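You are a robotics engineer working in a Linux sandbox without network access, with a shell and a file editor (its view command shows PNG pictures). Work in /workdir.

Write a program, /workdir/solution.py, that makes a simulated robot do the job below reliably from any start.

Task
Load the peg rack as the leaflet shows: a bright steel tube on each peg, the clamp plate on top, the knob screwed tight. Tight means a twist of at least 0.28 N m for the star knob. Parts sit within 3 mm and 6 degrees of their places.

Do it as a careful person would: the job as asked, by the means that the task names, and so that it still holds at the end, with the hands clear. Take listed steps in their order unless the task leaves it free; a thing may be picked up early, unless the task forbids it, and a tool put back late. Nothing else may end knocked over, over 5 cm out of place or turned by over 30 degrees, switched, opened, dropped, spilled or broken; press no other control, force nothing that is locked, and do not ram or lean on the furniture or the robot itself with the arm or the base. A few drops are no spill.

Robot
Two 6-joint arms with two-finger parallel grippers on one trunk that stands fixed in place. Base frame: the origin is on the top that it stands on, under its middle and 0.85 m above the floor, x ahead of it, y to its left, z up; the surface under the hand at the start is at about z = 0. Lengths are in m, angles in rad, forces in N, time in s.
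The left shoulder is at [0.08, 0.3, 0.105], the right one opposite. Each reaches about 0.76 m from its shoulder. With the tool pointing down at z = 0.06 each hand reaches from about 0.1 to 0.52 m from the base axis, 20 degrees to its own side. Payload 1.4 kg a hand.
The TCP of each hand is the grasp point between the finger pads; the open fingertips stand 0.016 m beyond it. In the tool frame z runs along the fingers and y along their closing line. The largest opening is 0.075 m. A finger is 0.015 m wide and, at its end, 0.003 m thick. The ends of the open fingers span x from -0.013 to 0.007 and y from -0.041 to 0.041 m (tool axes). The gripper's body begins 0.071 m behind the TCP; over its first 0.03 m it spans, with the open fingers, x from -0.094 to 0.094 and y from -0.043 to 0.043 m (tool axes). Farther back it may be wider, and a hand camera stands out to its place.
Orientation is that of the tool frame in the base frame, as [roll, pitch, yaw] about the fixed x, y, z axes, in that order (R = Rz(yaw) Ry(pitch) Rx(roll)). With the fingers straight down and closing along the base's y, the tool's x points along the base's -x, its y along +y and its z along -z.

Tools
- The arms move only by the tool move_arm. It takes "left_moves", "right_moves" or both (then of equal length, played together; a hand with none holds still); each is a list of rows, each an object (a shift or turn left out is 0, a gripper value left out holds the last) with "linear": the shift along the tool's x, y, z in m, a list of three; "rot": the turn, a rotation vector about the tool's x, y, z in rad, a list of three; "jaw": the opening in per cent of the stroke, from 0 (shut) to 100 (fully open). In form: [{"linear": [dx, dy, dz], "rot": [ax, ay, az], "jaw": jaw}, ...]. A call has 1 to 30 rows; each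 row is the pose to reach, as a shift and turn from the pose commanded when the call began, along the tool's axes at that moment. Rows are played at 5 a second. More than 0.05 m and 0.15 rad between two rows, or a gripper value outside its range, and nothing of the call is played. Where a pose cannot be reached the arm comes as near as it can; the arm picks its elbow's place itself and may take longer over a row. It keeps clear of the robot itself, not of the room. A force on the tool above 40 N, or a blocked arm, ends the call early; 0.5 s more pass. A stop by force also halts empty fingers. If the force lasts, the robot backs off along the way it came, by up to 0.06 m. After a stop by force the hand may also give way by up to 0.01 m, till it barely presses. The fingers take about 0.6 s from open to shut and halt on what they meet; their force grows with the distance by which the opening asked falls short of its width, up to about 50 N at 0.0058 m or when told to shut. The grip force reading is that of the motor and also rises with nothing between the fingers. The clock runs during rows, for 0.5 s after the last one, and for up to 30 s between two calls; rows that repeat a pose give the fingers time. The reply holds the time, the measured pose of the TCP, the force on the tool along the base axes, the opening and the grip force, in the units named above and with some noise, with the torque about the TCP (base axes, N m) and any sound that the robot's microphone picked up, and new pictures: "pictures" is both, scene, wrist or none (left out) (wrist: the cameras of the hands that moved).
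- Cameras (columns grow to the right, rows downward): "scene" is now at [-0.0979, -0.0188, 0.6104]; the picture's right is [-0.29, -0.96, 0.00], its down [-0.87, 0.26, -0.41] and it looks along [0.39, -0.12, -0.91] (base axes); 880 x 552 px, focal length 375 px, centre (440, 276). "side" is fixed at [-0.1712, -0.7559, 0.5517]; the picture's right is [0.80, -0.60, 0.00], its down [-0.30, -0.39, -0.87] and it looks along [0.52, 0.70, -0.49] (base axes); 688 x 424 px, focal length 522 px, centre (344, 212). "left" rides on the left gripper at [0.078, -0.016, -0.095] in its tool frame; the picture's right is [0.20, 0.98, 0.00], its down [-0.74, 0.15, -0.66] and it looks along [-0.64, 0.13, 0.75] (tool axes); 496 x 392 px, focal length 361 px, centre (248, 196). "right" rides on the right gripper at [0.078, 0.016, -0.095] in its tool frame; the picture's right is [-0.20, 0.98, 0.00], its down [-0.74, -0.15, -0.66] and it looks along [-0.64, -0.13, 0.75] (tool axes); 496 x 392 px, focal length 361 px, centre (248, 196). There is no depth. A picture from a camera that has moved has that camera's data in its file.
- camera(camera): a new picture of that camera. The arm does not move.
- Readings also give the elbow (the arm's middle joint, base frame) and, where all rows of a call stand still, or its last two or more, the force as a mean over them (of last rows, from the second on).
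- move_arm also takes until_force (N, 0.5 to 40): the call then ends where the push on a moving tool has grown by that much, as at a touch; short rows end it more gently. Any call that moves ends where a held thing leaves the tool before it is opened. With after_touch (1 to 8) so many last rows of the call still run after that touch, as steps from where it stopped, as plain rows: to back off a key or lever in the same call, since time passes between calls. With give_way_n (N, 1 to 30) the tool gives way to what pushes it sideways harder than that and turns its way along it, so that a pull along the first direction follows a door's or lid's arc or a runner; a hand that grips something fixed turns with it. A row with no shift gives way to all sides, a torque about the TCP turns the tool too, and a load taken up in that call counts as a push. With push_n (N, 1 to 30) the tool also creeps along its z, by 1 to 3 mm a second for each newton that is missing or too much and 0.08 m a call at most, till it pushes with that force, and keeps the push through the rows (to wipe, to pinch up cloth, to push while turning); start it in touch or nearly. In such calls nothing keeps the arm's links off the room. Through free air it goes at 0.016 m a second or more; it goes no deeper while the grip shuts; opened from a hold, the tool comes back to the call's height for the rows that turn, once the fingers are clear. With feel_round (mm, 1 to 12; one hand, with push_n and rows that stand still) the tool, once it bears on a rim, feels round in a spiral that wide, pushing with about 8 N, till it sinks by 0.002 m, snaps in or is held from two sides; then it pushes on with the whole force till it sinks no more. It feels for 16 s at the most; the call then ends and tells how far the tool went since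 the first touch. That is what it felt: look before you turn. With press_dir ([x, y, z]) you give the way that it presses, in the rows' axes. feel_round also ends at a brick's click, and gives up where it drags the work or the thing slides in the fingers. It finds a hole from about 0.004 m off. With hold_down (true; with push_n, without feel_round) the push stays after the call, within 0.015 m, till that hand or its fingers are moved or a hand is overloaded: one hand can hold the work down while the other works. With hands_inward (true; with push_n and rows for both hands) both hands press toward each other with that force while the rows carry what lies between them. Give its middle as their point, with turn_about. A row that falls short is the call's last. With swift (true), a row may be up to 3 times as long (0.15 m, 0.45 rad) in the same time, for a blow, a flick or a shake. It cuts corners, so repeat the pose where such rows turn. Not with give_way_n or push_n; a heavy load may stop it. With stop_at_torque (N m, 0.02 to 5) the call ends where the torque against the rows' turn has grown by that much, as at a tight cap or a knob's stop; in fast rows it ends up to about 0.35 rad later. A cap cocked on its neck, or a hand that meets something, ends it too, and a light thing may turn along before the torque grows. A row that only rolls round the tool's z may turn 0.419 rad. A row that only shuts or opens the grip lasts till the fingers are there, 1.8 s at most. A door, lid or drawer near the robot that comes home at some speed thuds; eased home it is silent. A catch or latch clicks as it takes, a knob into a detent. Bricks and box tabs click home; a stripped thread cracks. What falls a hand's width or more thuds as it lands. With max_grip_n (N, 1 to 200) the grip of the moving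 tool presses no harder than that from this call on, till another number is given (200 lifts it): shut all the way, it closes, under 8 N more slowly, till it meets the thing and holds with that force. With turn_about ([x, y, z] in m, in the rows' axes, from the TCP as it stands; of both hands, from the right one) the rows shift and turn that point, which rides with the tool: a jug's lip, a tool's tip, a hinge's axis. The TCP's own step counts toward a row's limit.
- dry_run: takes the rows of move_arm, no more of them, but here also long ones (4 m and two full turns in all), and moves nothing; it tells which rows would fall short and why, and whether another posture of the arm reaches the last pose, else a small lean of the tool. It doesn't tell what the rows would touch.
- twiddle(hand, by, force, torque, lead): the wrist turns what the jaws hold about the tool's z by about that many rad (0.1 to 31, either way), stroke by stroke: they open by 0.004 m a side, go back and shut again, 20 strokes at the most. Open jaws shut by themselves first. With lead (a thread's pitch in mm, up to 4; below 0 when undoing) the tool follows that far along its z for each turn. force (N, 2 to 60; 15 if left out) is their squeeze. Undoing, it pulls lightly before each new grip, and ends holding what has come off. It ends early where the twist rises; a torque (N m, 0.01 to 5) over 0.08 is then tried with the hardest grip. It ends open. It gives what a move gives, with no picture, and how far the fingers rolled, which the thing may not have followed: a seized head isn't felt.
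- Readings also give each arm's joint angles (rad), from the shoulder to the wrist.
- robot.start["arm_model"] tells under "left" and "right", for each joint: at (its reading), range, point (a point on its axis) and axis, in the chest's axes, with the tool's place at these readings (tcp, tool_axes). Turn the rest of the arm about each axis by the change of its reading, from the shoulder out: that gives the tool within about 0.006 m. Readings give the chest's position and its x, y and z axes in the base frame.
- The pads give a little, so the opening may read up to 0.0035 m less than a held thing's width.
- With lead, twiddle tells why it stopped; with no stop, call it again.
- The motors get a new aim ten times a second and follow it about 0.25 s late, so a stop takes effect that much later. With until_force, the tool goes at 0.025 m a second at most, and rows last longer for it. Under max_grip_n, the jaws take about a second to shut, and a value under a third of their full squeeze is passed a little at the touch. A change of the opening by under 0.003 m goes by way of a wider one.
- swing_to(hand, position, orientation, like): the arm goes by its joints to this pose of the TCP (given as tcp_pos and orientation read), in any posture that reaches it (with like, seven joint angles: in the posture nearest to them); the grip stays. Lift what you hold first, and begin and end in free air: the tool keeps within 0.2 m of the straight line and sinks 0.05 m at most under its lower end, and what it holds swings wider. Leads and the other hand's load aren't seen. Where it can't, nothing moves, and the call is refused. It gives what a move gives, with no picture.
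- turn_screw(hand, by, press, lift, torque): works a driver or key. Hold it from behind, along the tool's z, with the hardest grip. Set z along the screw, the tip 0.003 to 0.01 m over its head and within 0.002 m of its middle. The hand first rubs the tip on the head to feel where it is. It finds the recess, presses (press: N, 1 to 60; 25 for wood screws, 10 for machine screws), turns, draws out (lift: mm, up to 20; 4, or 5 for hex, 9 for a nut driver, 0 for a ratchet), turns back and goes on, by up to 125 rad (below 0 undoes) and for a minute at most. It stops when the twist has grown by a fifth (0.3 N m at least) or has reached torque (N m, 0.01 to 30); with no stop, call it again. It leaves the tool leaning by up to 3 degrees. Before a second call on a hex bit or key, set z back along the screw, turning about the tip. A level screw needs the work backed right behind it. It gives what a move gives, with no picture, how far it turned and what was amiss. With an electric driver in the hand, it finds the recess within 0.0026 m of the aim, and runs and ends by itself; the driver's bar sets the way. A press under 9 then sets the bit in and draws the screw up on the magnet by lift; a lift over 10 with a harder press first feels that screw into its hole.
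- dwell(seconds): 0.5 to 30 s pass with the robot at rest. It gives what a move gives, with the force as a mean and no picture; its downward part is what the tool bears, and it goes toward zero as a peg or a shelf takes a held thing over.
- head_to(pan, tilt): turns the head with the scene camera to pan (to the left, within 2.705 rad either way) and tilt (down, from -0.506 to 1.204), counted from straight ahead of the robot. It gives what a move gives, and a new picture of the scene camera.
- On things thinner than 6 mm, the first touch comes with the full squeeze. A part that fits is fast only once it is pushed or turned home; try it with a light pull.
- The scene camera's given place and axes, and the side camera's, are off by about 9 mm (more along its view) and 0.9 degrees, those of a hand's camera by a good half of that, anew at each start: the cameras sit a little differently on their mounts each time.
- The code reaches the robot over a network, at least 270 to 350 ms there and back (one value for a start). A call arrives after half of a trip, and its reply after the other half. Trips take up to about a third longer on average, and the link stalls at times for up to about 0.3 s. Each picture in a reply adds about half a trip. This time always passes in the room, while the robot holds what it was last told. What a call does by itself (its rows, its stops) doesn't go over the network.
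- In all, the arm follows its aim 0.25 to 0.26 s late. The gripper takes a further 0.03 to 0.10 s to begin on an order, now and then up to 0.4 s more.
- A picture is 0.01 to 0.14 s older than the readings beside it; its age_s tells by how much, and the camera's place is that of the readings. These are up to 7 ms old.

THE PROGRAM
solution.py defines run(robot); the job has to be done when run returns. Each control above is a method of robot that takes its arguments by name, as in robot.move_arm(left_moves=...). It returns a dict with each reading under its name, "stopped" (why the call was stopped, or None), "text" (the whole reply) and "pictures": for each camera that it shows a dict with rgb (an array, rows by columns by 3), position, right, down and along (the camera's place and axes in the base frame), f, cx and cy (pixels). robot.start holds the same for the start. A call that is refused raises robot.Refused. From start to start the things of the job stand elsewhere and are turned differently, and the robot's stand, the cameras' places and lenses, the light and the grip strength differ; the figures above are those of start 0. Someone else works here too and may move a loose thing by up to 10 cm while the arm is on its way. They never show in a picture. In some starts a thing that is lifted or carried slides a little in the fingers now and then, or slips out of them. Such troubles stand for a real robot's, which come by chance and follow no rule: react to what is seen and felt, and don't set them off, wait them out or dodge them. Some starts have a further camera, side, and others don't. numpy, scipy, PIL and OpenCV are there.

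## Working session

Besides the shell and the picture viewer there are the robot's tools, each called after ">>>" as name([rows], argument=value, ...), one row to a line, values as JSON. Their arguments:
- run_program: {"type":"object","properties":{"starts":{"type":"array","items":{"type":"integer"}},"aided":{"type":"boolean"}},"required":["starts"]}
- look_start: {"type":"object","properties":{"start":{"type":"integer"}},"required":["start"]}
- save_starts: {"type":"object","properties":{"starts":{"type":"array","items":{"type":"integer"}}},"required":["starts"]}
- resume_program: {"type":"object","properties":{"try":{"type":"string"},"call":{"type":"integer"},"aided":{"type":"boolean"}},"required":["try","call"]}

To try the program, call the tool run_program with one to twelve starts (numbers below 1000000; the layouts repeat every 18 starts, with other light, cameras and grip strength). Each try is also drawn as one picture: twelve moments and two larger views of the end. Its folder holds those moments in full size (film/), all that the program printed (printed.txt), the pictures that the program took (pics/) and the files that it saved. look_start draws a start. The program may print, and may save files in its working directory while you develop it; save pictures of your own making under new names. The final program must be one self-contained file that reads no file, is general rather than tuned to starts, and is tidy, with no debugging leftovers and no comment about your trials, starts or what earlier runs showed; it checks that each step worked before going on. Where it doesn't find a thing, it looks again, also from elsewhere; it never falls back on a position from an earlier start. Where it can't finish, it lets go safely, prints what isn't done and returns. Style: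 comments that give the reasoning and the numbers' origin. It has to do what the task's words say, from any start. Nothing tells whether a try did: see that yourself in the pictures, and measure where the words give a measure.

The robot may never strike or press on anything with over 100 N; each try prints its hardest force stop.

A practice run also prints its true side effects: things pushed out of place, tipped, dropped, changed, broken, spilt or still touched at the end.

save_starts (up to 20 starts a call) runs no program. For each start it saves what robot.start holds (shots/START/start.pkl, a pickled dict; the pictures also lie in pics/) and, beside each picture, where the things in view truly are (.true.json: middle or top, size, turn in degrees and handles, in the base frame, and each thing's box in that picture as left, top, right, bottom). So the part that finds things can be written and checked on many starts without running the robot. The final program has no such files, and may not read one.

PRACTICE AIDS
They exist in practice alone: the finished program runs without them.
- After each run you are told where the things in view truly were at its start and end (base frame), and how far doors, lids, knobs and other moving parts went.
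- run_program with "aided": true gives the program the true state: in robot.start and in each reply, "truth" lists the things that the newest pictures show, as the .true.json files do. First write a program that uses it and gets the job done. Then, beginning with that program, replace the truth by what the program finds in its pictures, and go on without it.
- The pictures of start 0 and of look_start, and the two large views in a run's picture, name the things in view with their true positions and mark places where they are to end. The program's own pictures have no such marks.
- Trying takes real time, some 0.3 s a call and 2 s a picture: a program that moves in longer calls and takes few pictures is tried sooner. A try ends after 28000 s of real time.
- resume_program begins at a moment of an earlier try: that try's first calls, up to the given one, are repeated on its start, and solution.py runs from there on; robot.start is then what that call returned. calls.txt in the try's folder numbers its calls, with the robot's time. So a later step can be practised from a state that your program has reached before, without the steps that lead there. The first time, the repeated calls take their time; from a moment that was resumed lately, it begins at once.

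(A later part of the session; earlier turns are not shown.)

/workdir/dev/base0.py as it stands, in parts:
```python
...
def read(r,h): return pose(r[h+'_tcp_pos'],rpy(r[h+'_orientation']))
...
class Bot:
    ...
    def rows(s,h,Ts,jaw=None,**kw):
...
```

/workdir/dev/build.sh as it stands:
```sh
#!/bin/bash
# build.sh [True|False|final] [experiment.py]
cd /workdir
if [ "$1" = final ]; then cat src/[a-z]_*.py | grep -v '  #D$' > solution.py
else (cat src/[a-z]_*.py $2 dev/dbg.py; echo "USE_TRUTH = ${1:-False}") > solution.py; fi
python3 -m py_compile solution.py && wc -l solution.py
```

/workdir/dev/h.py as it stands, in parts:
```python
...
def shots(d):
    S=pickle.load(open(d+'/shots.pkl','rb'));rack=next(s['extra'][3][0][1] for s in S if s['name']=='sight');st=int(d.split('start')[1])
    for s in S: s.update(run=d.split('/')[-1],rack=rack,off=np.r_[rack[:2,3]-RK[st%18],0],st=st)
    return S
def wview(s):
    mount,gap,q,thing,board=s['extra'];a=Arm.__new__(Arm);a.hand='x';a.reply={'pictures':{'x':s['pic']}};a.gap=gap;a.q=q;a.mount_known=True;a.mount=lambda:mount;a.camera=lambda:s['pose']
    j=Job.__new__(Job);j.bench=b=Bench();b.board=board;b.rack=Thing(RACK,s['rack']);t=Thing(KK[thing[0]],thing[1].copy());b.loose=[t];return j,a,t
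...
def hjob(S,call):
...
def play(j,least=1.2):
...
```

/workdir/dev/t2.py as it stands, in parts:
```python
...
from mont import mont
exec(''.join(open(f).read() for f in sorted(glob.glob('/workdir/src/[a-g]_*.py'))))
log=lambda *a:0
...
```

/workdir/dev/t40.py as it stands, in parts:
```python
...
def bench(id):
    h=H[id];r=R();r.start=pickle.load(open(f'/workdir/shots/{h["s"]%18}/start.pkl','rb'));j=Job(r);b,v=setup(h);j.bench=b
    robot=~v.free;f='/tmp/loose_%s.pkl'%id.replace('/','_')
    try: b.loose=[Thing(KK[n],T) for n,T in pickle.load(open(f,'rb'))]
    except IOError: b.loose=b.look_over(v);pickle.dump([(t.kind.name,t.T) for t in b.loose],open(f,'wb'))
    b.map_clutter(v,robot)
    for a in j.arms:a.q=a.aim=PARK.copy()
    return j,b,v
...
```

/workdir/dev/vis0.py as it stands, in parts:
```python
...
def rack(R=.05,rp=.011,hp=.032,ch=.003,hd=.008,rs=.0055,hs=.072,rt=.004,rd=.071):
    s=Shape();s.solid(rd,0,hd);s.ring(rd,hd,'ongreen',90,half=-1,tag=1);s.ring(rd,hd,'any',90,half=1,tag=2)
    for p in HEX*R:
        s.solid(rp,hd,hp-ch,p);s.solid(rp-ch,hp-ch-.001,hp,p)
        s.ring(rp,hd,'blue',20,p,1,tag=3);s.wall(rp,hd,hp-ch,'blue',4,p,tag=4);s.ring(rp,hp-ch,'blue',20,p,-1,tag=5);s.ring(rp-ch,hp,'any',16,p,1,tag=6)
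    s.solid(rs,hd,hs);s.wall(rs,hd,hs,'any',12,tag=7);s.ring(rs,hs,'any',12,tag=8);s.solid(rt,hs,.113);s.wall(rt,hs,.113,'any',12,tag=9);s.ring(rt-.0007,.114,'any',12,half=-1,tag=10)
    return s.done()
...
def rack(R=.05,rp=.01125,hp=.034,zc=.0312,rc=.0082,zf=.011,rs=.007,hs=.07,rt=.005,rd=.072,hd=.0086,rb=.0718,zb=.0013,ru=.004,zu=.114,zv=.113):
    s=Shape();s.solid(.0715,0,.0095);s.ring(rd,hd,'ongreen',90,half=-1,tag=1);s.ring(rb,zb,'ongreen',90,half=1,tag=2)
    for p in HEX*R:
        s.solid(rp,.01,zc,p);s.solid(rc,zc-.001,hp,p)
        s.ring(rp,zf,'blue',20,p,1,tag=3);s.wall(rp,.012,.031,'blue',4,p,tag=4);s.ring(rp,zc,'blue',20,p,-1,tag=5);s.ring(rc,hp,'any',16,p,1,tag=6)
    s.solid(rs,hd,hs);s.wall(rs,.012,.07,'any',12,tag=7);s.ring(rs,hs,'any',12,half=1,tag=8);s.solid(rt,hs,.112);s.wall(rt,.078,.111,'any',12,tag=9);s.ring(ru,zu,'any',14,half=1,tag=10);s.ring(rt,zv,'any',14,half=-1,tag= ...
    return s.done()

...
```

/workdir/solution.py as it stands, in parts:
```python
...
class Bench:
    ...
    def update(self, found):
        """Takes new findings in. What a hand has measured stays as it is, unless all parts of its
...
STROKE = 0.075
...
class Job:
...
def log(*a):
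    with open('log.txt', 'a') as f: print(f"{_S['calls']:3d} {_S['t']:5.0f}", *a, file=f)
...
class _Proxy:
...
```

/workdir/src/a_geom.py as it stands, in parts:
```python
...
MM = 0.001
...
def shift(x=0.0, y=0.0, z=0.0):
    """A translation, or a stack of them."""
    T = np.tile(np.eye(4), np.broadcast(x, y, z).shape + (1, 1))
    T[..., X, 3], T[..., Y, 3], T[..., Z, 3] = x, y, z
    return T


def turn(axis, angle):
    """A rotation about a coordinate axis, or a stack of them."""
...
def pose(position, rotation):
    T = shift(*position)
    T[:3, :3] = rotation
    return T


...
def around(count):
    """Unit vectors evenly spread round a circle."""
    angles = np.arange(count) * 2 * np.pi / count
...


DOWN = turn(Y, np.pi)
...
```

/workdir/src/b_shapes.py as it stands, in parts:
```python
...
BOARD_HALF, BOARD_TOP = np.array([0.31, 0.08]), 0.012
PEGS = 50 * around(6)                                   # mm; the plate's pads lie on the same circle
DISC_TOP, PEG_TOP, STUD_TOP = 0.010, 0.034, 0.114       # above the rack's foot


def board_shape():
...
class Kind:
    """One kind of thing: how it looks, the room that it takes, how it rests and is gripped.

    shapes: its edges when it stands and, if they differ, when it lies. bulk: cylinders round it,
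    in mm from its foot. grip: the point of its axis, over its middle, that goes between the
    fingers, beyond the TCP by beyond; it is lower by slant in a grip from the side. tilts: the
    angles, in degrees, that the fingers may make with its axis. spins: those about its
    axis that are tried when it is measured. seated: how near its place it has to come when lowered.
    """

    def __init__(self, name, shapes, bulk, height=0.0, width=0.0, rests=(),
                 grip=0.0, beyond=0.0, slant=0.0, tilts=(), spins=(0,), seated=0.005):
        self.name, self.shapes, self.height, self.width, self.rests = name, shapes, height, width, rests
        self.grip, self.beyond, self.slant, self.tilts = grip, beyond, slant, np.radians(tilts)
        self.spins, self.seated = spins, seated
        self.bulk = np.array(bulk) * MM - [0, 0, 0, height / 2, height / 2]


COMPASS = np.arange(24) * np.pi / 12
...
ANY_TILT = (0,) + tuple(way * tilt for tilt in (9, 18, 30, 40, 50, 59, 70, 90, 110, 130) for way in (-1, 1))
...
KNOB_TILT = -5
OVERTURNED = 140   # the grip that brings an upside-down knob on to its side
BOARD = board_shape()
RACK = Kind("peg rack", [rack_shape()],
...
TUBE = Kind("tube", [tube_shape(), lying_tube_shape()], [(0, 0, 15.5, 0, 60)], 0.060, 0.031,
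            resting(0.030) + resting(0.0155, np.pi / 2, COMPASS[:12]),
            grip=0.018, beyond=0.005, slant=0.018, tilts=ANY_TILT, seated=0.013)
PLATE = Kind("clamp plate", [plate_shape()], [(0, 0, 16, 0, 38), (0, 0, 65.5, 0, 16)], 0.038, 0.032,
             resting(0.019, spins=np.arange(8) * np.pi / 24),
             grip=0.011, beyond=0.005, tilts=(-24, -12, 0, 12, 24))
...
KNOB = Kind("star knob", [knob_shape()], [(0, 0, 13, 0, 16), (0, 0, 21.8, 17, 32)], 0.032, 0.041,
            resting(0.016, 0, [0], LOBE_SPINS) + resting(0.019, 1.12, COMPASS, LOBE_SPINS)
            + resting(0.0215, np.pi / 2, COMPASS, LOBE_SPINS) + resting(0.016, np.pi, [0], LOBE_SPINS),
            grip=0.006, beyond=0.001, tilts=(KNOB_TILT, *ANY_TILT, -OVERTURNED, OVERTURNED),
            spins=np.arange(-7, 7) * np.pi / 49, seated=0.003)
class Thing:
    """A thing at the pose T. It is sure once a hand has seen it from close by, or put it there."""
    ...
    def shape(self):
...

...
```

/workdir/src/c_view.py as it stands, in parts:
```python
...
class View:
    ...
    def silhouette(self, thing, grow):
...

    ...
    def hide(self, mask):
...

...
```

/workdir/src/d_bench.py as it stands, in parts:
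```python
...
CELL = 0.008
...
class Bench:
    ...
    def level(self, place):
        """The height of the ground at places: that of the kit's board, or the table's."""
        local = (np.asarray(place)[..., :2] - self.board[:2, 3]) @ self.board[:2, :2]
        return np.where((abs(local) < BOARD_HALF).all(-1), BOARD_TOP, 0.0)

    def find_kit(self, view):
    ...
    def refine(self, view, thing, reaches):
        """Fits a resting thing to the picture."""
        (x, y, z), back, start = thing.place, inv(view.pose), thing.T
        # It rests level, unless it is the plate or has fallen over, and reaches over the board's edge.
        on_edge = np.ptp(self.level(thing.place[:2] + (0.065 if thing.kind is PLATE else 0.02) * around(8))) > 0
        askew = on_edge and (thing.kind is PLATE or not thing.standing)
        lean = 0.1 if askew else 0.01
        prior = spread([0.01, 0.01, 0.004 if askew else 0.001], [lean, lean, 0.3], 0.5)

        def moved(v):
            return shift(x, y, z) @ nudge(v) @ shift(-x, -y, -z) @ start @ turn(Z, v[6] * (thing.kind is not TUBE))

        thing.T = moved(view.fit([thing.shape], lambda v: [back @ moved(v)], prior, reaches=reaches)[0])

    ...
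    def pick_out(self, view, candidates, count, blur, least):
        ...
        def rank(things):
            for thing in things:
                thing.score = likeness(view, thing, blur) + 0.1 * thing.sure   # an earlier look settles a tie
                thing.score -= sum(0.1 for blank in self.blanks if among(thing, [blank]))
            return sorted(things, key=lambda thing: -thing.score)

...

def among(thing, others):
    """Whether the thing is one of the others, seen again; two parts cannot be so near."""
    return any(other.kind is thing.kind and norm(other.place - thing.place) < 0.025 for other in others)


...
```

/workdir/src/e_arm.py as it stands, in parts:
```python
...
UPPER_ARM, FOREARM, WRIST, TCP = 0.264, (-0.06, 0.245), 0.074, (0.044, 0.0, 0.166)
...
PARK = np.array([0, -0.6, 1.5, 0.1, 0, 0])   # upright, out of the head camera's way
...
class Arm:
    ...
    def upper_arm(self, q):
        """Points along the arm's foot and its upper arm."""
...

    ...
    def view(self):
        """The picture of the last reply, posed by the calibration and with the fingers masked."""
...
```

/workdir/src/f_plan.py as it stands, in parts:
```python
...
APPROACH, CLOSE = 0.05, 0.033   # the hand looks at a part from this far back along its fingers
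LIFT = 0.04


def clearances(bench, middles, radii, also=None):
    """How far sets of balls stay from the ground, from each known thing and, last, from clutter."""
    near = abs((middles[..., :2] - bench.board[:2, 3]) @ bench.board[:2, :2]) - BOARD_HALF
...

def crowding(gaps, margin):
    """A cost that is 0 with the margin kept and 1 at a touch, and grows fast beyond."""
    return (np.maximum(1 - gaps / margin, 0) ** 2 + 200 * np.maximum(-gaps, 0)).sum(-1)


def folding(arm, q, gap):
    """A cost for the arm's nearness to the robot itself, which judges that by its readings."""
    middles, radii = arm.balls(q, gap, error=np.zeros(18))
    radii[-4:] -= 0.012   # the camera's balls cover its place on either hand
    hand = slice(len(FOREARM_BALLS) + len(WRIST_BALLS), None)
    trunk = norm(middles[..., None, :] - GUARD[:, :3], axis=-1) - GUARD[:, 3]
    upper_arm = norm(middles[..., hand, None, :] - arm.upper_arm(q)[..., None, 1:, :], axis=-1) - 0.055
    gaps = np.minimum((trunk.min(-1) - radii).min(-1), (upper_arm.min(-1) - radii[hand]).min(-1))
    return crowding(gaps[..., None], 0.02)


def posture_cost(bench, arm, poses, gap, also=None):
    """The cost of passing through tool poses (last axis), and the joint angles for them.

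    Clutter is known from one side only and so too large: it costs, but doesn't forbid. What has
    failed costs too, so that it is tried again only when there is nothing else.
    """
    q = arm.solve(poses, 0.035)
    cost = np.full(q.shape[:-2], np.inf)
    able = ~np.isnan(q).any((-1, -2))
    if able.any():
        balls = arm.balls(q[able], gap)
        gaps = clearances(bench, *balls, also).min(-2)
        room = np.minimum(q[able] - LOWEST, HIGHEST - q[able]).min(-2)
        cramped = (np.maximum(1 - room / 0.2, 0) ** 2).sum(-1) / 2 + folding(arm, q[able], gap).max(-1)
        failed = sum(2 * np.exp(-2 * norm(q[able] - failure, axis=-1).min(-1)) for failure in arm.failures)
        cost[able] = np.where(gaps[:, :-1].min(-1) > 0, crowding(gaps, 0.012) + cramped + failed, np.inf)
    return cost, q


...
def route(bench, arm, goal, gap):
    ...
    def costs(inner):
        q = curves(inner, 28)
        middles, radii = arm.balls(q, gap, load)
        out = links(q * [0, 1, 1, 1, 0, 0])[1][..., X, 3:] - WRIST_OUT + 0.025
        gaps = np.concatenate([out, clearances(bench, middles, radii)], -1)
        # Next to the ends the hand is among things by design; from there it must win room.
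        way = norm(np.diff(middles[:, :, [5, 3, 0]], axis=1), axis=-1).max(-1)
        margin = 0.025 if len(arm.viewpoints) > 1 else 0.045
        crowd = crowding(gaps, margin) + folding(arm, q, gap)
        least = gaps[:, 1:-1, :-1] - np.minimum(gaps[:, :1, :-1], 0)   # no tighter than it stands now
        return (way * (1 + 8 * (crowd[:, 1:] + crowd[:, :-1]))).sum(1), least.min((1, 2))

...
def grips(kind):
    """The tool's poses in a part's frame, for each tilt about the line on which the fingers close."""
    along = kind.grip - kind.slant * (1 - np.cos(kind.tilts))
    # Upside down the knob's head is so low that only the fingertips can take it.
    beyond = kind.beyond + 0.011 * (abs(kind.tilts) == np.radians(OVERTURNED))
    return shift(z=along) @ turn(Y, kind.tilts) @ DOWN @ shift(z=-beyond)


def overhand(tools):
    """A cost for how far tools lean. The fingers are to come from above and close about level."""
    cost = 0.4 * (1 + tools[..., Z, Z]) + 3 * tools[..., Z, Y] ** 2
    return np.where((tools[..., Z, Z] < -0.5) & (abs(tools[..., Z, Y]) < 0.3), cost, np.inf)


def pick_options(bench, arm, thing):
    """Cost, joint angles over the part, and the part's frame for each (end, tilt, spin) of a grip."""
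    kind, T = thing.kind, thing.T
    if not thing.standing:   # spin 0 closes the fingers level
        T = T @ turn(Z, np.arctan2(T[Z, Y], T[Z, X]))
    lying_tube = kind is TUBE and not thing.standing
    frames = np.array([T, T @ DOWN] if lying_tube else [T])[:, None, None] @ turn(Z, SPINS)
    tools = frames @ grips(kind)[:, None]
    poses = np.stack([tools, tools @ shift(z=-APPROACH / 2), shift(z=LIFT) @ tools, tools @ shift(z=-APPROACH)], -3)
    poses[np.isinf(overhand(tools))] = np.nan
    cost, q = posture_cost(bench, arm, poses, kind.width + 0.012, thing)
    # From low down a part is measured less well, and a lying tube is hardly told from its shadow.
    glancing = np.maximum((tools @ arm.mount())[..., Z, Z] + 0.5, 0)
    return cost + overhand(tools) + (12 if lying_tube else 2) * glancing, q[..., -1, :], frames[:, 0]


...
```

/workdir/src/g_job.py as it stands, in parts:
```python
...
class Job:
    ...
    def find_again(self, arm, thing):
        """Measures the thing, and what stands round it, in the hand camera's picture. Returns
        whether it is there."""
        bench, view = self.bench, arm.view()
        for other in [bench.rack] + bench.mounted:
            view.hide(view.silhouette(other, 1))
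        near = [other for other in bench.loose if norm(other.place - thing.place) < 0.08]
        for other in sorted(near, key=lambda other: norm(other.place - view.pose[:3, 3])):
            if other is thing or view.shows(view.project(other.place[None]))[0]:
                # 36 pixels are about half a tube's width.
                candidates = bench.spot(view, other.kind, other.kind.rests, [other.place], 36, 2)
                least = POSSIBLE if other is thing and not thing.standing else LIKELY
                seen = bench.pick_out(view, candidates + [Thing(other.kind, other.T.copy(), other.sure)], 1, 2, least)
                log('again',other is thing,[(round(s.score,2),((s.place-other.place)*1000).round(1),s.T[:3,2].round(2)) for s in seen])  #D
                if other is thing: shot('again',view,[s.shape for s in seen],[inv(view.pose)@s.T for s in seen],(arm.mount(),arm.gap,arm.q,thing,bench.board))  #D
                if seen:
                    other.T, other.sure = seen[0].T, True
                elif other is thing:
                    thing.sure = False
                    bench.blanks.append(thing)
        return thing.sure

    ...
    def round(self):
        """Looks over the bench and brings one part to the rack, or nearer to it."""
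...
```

View /tmp/m.png

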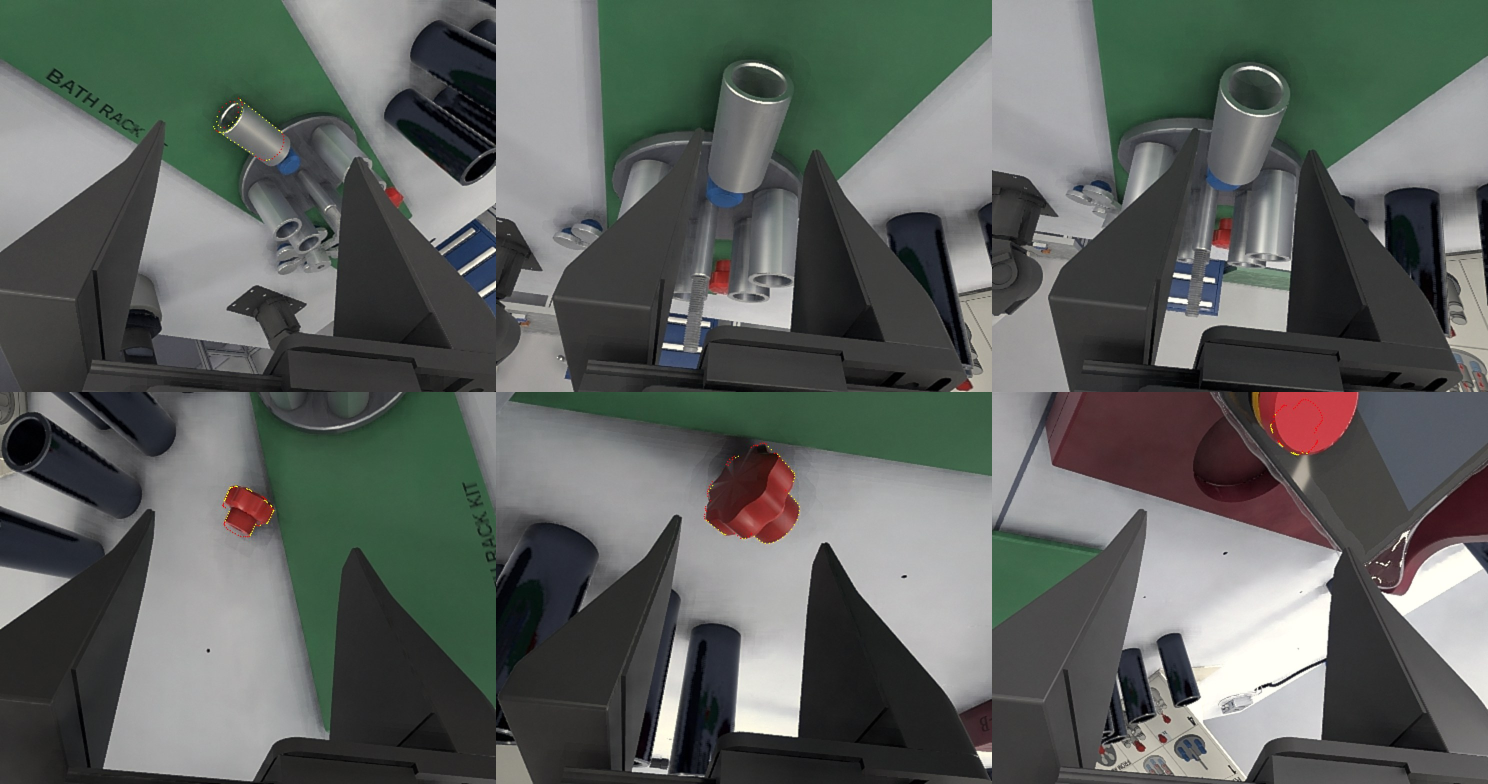

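```bash
cd /workdir; python3 - <<'E'
import pickle,re
T=pickle.load(open('/workdir/runs/028_start54/trail.pkl','rb'))
for i in (267,268,269,281,282,283): n,kw,r=T[i];print(i+1,n,[k for k in kw if 'moves' in k],r['left_joint angles'],r['right_joint angles'],r['left_tcp_pos'],r['right_tcp_pos'])
T=pickle.load(open('/workdir/runs/028_start69/trail.pkl','rb'));print([l for l in T[132][2]['text'].split('\n') if 'reach' in l])
E
grep -h "REPLY" runs/028_start59/log.txt | cut -c1-220; awk '$1>=125 && $1<=143' runs/028_start69/log.txt | cut -c1-200
```

```text
268 swing_to [] [0.002, -0.592, 0.0, 1.511, 0.096, 1.574, -0.003] [-0.016, -0.585, 0.0, 1.491, 0.087, 1.557, 0.002] [0.319, 0.3007, 0.6094] [0.3149, -0.3015, 0.6183]
269 move_arm ['left_moves'] [1.185, -0.171, 0.0, 1.642, 1.326, 1.939, 1.878] [-0.016, -0.585, 0.0, 1.491, 0.087, 1.557, 0.002] [0.1952, 0.0228, 0.2239] [0.3149, -0.3015, 0.6184]
270 move_arm ['left_moves'] [1.686, 0.56, 0.0, 0.948, 1.044, 1.728, 1.005] [-0.016, -0.585, 0.0, 1.491, 0.087, 1.557, 0.002] [-0.0102, -0.2123, 0.1881] [0.3149, -0.3015, 0.6184]
282 swing_to [] [-0.01, -0.611, 0.0, 1.506, 0.101, 1.567, 0.005] [-0.009, -0.592, 0.0, 1.504, 0.087, 1.562, 0.003] [0.3076, 0.3018, 0.6149] [0.3155, -0.3006, 0.6146]
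283 move_arm ['right_moves'] [-0.012, -0.611, 0.0, 1.508, 0.101, 1.567, 0.003] [1.607, 0.82, 0.0, 0.532, 1.145, 1.923, -1.639] [0.3079, 0.3022, 0.6146] [0.1376, 0.274, 0.2266]
284 move_arm ['right_moves'] [-0.012, -0.611, 0.0, 1.508, 0.101, 1.567, 0.003] [1.609, 0.822, 0.0, 0.531, 1.159, 1.93, -1.656] [0.308, 0.3023, 0.6145] [0.1374, 0.2722, 0.226]
["left hand out of reach, approached as far as the arm can: row 1 (row 1: the arm can't take that pose from this posture; short by 0.0 m and 0.052 rad)"]
235  1008 REPLY move_arm None ['right hand out of reach, approached as far as the arm can: row 8 (row 8: the arm would meet the other arm; short by 0.007 m and 0.017 rad)']
254  1117 REPLY move_arm None ['right hand out of reach, approached as far as the arm can: row 14 (row 14: the arm would meet the other arm; short by 0.005 m and 0.0 rad)']
126   438 load [-0.2 -0.1 -0.7  2.1 -3.2 -0. ] [106.] [132]
126   438 sight left x [ 0.1 -0.7  1.9 -0.5  2.  -2.3] n [ 41   0   0  34  83 107] [0.44 0.   0.   0.83 0.97 0.81]
130   446 over [ 0.1  1.1 -1.1]
131   448 down 0.012 0.0126 [  0.2  -0.5 -15.4] [7.1, -11.5, 1.9]
132   451 down -0.004 0.0003 [ -0.3  -0.5 -27.7] [6.0, -11.2, 2.6]
133   453 REPLY move_arm None ["left hand out of reach, approached as far as the arm can: row 1 (row 1: the arm can't take that pose from this posture; short by 0.0 m and 0.052 rad)"]
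134   454 SETBACK the left arm was stopped: it does not follow its rows
136   459 route left 2 0.0221 0.86
139   469 rack [-0.5 -0.1  0.6] 0.88
139   469 survey [('st', array([ 0.344, -0.371,  0.016]), 1.05), ('cl', array([ 0.276, -0.232,  0.032]), 0.94), ('tuL', array([0.139, 0.094, 0.016]), 0.65)]
140   472 route left 2 0.0426 0.61
142   481 sight left x [ 0.3  1.8 -1.7  1.4  3.6 -3. ] n [115  66 126 118 115 113] [0.75 0.5  0.95 0.89 0.95 0.93]
142   481 sight left x [ 0.5  0.1 -0.3 -0.5 -2.5 -0.6 -0.3  0.  -0.7  0.5 -3.  -0. ] n [130 100 130 114 114 111] [0.85 0.75 0.98 0.86 0.94 0.92]
142   481 seated [-0.3  0.  -0.7]
142   481 route left 2 0.0483 0.63
```

```bash
cd /workdir; export OMP_NUM_THREADS=1 OPENBLAS_NUM_THREADS=1; cat > dev/ed.py <<'E'
def sub(p,old,new):
    import glob
    p=glob.glob('/workdir/src/'+p+'_*.py')[0];s=open(p).read();assert s.count(old)==1,(p,old,s.count(old));open(p,'w').write(s.replace(old,new))
E
cd dev; python3 - <<'E'
from ed import sub
# shallow grips
sub('b',"""    fingers, beyond the TCP by beyond; it is lower by slant in a grip from the side. tilts: the
    angles, in degrees, that the fingers may make with its axis. spins: those about its
    axis that are tried when it is measured. seated: how near its place it has to come when lowered.
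""","""    fingers, beyond the TCP by beyond; it is lower by slant in a grip from the side. tilts: the
    angles, in degrees, that the fingers may make with its axis. shallow: further tilts, each with
    the mm by which the fingers then stay back. spins: those about its axis that are tried when it
    is measured. seated: how near its place it has to come when lowered.
""")
sub('b',"""slant=0.0, tilts=(), spins=(0,), seated=0.005):""","""slant=0.0, tilts=(), shallow=(), spins=(0,), seated=0.005):""")
sub('b',"""        self.grip, self.beyond, self.slant, self.tilts = grip, beyond, slant, np.radians(tilts)
        self.spins, self.seated = spins, seated
""","""        self.grip, self.beyond, self.slant, self.spins, self.seated = grip, beyond, slant, spins, seated
        self.tilts = np.radians([*tilts] + [way * tilt for tilt, _ in shallow for way in (-1, 1)])
        self.backs = np.array([0] * len(tilts) + [back for _, back in shallow for _ in (-1, 1)]) * MM
""")
sub('b',"OVERTURNED = 140   # the grip that brings an upside-down knob on to its side\n",
"""# Only the fingertips can take a part that lies against the board's edge, or a knob upside down.
BY_THE_EDGE, UPSIDE_DOWN = [(70, 6), (90, 6), (110, 6)], [(140, 11)]
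""")
sub('b',"tilts=ANY_TILT, seated=0.013)","tilts=ANY_TILT, shallow=BY_THE_EDGE, seated=0.013)")
sub('b',"tilts=(KNOB_TILT, *ANY_TILT, -OVERTURNED, OVERTURNED),","tilts=(KNOB_TILT, *ANY_TILT), shallow=BY_THE_EDGE + UPSIDE_DOWN,")
sub('f',"""    # Upside down the knob's head is so low that only the fingertips can take it.
    beyond = kind.beyond + 0.011 * (abs(kind.tilts) == np.radians(OVERTURNED))
    return shift(z=along) @ turn(Y, kind.tilts) @ DOWN @ shift(z=-beyond)
""","""    return shift(z=along) @ turn(Y, kind.tilts) @ DOWN @ shift(z=-kind.beyond - kind.backs)
""")
sub('f',"(abs(tools[..., Z, Y]) < 0.3)","(abs(tools[..., Z, Y]) < 0.36)")
sub('f',"""    return cost + overhand(tools) + (12 if lying_tube else 2) * glancing, q""","""    cost += overhand(tools) + (12 if lying_tube else 2) * glancing + 1.5 * (kind.backs[:, None] > 0)
    return cost, q""")
# safety
sub('f',"LIFT = 0.04\n","""LIFT = 0.04
# Clutter is known from one side only, and so mapped too large. Nearness to it costs as it does
# for other things, but only a depth of over one cell is forbidden.
LEEWAY = CELL
""")
sub('f','''    Clutter is known from one side only and so too large: it costs, but doesn't forbid. What has
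    failed costs too, so that it is tried again only when there is nothing else.
''','''    What has failed costs too, so that it is tried again only when there is nothing else.
''')
sub('f',"""        cost[able] = np.where(gaps[:, :-1].min(-1) > 0, crowding(gaps, 0.012) + cramped + failed, np.inf)
""","""        cost[able] = np.where(room_left(gaps).min(-1) > 0, crowding(gaps, 0.012) + cramped + failed, np.inf)
""")
sub('f','''def crowding(gaps, margin):''','''def room_left(gaps):
    """Clearances as they count for what is allowed."""
    return gaps + LEEWAY * (np.arange(gaps.shape[-1]) == gaps.shape[-1] - 1)


def crowding(gaps, margin):''')
sub('f',"""        least = gaps[:, 1:-1, :-1] - np.minimum(gaps[:, :1, :-1], 0)   # no tighter than it stands now
""","""        room = room_left(gaps)
        least = room[:, 1:-1] - np.minimum(room[:, :1], 0)   # no tighter than it stands now
""")
sub('f',"""    gaps = np.minimum((trunk.min(-1) - radii).min(-1), (upper_arm.min(-1) - radii[hand]).min(-1))
""","""    other_arm = norm(middles[..., None, :] - arm.upper_arm(PARK)[2:] * [1, -1, 1], axis=-1) - 0.08
    others = np.minimum(trunk.min(-1), other_arm.min(-1))
    gaps = np.minimum((others - radii).min(-1), (upper_arm.min(-1) - radii[hand]).min(-1))
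""")
# supports
sub('d','''        """The height of the ground at places: that of the kit's board, or the table's."""
        local = (np.asarray(place)[..., :2] - self.board[:2, 3]) @ self.board[:2, :2]
        return np.where((abs(local) < BOARD_HALF).all(-1), BOARD_TOP, 0.0)
''','''        """The height of the ground at places: that of the table, the kit's board or the rack's disc."""
        place = np.asarray(place)[..., :2]
        on_board = (abs((place - self.board[:2, 3]) @ self.board[:2, :2]) < BOARD_HALF).all(-1)
        return BOARD_TOP * on_board + DISC_TOP * (norm(place - self.rack.place[:2], axis=-1) < DISC)
''')
sub('b',"DISC_TOP, PEG_TOP, STUD_TOP = 0.010, 0.034, 0.114       # above the rack's foot\n","DISC_TOP, PEG_TOP, STUD_TOP = 0.010, 0.034, 0.114       # above the rack's foot\nDISC = 0.072                                            # its radius\n")
sub('d',"has fallen over, and reaches over the board's edge.","has fallen over, and reaches over an edge.")
sub('d',"""        on_edge = np.ptp(self.level(thing.place[:2] + (0.065 if thing.kind is PLATE else 0.02) * around(8))) > 0
""","""        on_edge = np.ptp(self.level(thing.place[:2] + thing.kind.span * around(8))) > 0
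""")
sub('b',"""        self.bulk = np.array(bulk) * MM - [0, 0, 0, height / 2, height / 2]
""","""        self.bulk = np.array(bulk) * MM - [0, 0, 0, height / 2, height / 2]
        self.span = max(self.bulk[:, 2].max(), height / 2)   # from its middle, however it rests
""")
sub('d',"sum(0.1 for blank in self.blanks if among(thing, [blank]))","sum(0.1 for blank in self.blanks if among(thing, [blank], 0.04))")
sub('d','''def among(thing, others):''','''def among(thing, others, within=0.025):''')
sub('d',"norm(other.place - thing.place) < 0.025 for other in others","norm(other.place - thing.place) < within for other in others")
sub('g',"""        for other in [bench.rack] + bench.mounted:
            view.hide(view.silhouette(other, 1))
        near""","""        eye, own = view.pose[:3, 3], view.silhouette(thing, 12)
        for other in [bench.rack] + bench.mounted:   # a part that has fallen may lie before them
            behind = other is bench.rack or norm(other.place - eye) > norm(thing.place - eye)
            view.hide(view.silhouette(other, 1) & ~(own & behind))
        near""")
sub('g',"norm(other.place - view.pose[:3, 3])):","norm(other.place - eye)):")
E
cd ..; dev/build.sh False; cat > dev/t57.py <<'E'
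from h import *
def job(st,call):
    S=shots('/workdir/runs/028_start%d'%st);j,v,s=hjob(S,call);return S,j
S,j=job(59,143);b=j.bench;print([(t.kind.name,t.place,t.T[:3,2].round(2)) for t in b.loose]);mounted=b.mounted
for s in S:
    if s['name']=='again' and 143<s['call']<200:
        jj,a,t=wview(s);jj.bench.mounted=[m for m in mounted if norm((m.place-b.rack.place)[:2])<.055];ok=jj.find_again(a,t);print(s['call'],ok,t.place-s['off'],t.T[:3,2].round(2))
tr=[x for x in s['truth'] if x['name']=='bright tube' and x['tilt']>20];print(tr)
S,j=job(54,232);b=j.bench
for ax in ([-.66,-.75],[0,1],[0,-1],[1,0],[-1,0]):
  for x in (.378,.383):
    T=shift(x,.08,.0215)@turn(Z,np.arctan2(ax[1],ax[0]))@turn(Y,np.pi/2);b.loose=[Thing(KNOB,T)];print(ax,x,[pick_options(b,a,b.loose[0])[0].min().round(2) for a in j.arms],end=' ')
    T=shift(x-.007,.08,.0159)@turn(Z,np.arctan2(ax[1],ax[0]))@turn(Y,np.pi/2);b.loose=[Thing(TUBE,T)];print([pick_options(b,a,b.loose[0])[0].min().round(2) for a in j.arms])
print(b.board[:2])
b.loose=[Thing(KNOB,shift(.382,.08,.0215)@turn(Z,np.arctan2(-.75,-.66))@turn(Y,np.pi/2))];play(j,0)
E
cd dev; python3 t57.py
```

```text
2067 solution.py
[('star knob', array([ 0.339, -0.181,  0.028]), array([-0., -0.,  1.])), ('clamp plate', array([ 0.21 , -0.19 ,  0.031]), array([-0.17,  0.  ,  0.99])), ('tube', array([0.28 , 0.081, 0.027]), array([-0.23,  0.97, -0.  ]))]
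145 True [0.271 0.072 0.031] [-0.13  0.98 -0.15]
146 True [0.27  0.077 0.028] [-0.13  0.99 -0.  ]
152 True [0.27  0.071 0.031] [-0.13  0.98 -0.15]
153 True [0.271 0.076 0.028] [-0.17  0.99 -0.  ]
160 True [0.27  0.073 0.035] [-0.13  0.98 -0.16]
162 True [0.271 0.075 0.028] [-0.15  0.99 -0.  ]
169 True [0.269 0.074 0.031] [-0.14  0.98 -0.14]
171 True [0.272 0.067 0.028] [-0.21  0.97 -0.11]
178 True [0.269 0.071 0.028] [-0.17  0.99 -0.  ]
180 True [0.271 0.075 0.027] [-0.19  0.98 -0.  ]
187 True [0.27  0.074 0.033] [-0.14  0.98 -0.14]
189 True [0.271 0.07  0.032] [-0.17  0.97 -0.15]
196 True [0.271 0.072 0.028] [-0.18  0.98 -0.  ]
198 True [0.273 0.075 0.028] [-0.18  0.98 -0.01]
[{'name': 'bright tube', 'centre': [0.272, 0.071, 0.033], 'size': [0.031, 0.031, 0.06], 'yaw': 11.0, 'tilt': 100, 'foot_top_z': [0.007, 0.058]}]
[-0.66, -0.75] 0.378 [2.78, inf] [inf, inf]
[-0.66, -0.75] 0.383 [2.78, inf] [2.65, inf]
[0, 1] 0.378 [2.41, inf] [2.64, inf]
[0, 1] 0.383 [2.41, inf] [2.64, inf]
[0, -1] 0.378 [2.41, inf] [2.64, inf]
[0, -1] 0.383 [2.41, inf] [2.64, inf]
[1, 0] 0.378 [0.69, 0.69] [0.73, 1.26]
[1, 0] 0.383 [0.7, 0.7] [0.86, 0.85]
[-1, 0] 0.378 [0.64, 0.69] [0.73, 1.26]
[-1, 0] 0.383 [0.69, 0.69] [0.86, 0.85]
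[[-0.004 -1.     0.     0.278]
 [ 1.    -0.004  0.    -0.037]]
  star l [0.382 0.08  0.021] [-0.7 -0.8  0. ] SPARE [0.24 0.1  0.03] [-0.8 -0.5  0.4] (7.0, 2.78, 0.05, 90) 27.4
  star l [0.239 0.103 0.031] [-0.8 -0.5  0.4] SPARE [0.16 0.04 0.02] [0. 0. 1.] (2.98, 0.71, 0.27, -40) 9.7
  star r [0.159 0.043 0.016] [0. 0. 1.] -> (0.79, 0.53, 0.23, 0) 0.9
```

```bash
cd /workdir/dev; export OMP_NUM_THREADS=1 OPENBLAS_NUM_THREADS=1; python3 - <<'E'
from ed import sub
sub('d',"""        on_edge = np.ptp(self.level(thing.place[:2] + thing.kind.span * around(8))) > 0
        askew = on_edge and (thing.kind is PLATE or not thing.standing)
""","""        ends = np.outer([-1, 1], start[:2, Z]) * (thing.kind.height / 2 + 0.008)
        rim = np.r_[ends, (thing.kind.bulk[:, 2].max() + 0.003) * around(8)]
        askew = np.ptp(self.level(thing.place[:2] + rim)) > 0 and (thing.kind is PLATE or not thing.standing)
""")
sub('b',"""        self.span = max(self.bulk[:, 2].max(), height / 2)   # from its middle, however it rests
""","")
E
cd ..; dev/build.sh False; cd dev; sed -i '/^S,j=job(54/,$d' t57.py; python3 t57.py | tail -n +2 | head -14; cat t46.py | head -20
```

```text
2067 solution.py
145 True [0.272 0.075 0.033] [-0.13  0.98 -0.17]
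146 True [0.271 0.075 0.032] [-0.13  0.98 -0.13]
152 True [0.271 0.074 0.033] [-0.13  0.98 -0.17]
153 True [0.27  0.077 0.03 ] [-0.15  0.99 -0.05]
160 True [0.27  0.073 0.035] [-0.13  0.98 -0.16]
162 True [0.271 0.074 0.032] [-0.14  0.98 -0.12]
169 True [0.269 0.074 0.031] [-0.14  0.98 -0.14]
171 True [0.271 0.075 0.032] [-0.14  0.98 -0.12]
178 True [0.268 0.072 0.031] [-0.13  0.98 -0.14]
180 True [0.272 0.082 0.027] [-0.22  0.97  0.  ]
187 True [0.271 0.073 0.031] [-0.12  0.97 -0.2 ]
189 True [0.271 0.072 0.033] [-0.12  0.98 -0.17]
196 True [0.27  0.073 0.032] [-0.14  0.98 -0.14]
198 True [0.273 0.069 0.029] [-0.14  0.99 -0.1 ]
from h import *
for d in sorted(glob.glob('/workdir/runs/02[46]_*'))[int(sys.argv[1])::2]:
    try: S=shots(d)
    except Exception as e: continue
    out=[]
    for s in S:
        if s['name']=='again' and len(s['extra'])==5 and s['extra'][3][0]=='star knob' and s['truth']:
            t=[t for t in s['truth'] if t['name']=='star knob']
            if not t: continue
            t=t[0];j,a,k=wview(s);t0=time.time();ok=j.find_again(a,k);tilt=np.degrees(np.arccos(k.T[2,2]))
            out.append(f"{s['call']}:{round(t['tilt'])}/{round(tilt) if ok else None}/{norm((k.place-t['centre']-s['off'])[:2])*1000:.0f}")
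    print(d[-11:],*out,round(time.time()-t0,1) if out else '')
```

```bash
cd /workdir; cat > dev/ex8.py <<'E'

_X=dict(rows=None,n=0,arm=None,rng=None,kinds=[])
_take=Job.take
def take(job,plan):
    if _X["rng"] is None: _X["rng"]=np.random.default_rng(int(abs(job.robot.start["head pan, tilt"][0])*1e4+job.robot.start["head pan, tilt"][1]*1e3))
    k=plan.thing.kind;r=_X["rng"];n=_X["kinds"].count(k)
    p=(0.4 if n<3 else 0) if k is TUBE else (0.6 if n<1 else 0)
    _X.update(arm=plan.arm,rows=int(r.uniform(4,42)) if r.random()<p else None)
    return _take(job,plan)
Job.take=take
_get=_Proxy.__getattr__
def get(s,name):
    f=_get(s,name)
    if name!="move_arm": return f
    def call(**kw):
        a=_X["arm"];rows=a and kw.get(a.hand+"_moves")
        if rows and a.load and a.source is not None and _X["rows"] is not None and "jaw" not in rows[0]:
            k=_X["rows"];_X["rows"]-=len(rows)
            if _X["rows"]<0:
                _X["rows"]=None;rows=[dict(r) for r in rows[:k+3]];rows+=[dict(rows[-1])]*2
                for r in rows[k:]: r["jaw"]=100*(a.load.kind.width+.008)/STROKE
                kw[a.hand+"_moves"]=rows[:30];r=f(**kw);_X["kinds"].append(a.load.kind)
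                log("DROP",a.load.kind.name,np.round(r[a.hand+"_tcp_pos"],3));return {**r,"stopped":"test drop"}
        return f(**kw)
    return call
_Proxy.__getattr__=get
E
dev/build.sh False dev/ex8.py; tail -n 48 solution.py | grep -n "class _Proxy\|_get=" ; grep -n "^_get=\|^class _Proxy" solution.py
```

```text
2093 solution.py
26:class _Proxy:
2028:_get=_Proxy.__getattr__
2071:class _Proxy:
```

```bash
cd /workdir; dev/build.sh False; cat dev/ex8.py >> solution.py; python3 -c "import solution"
```

```text
2067 solution.py
```

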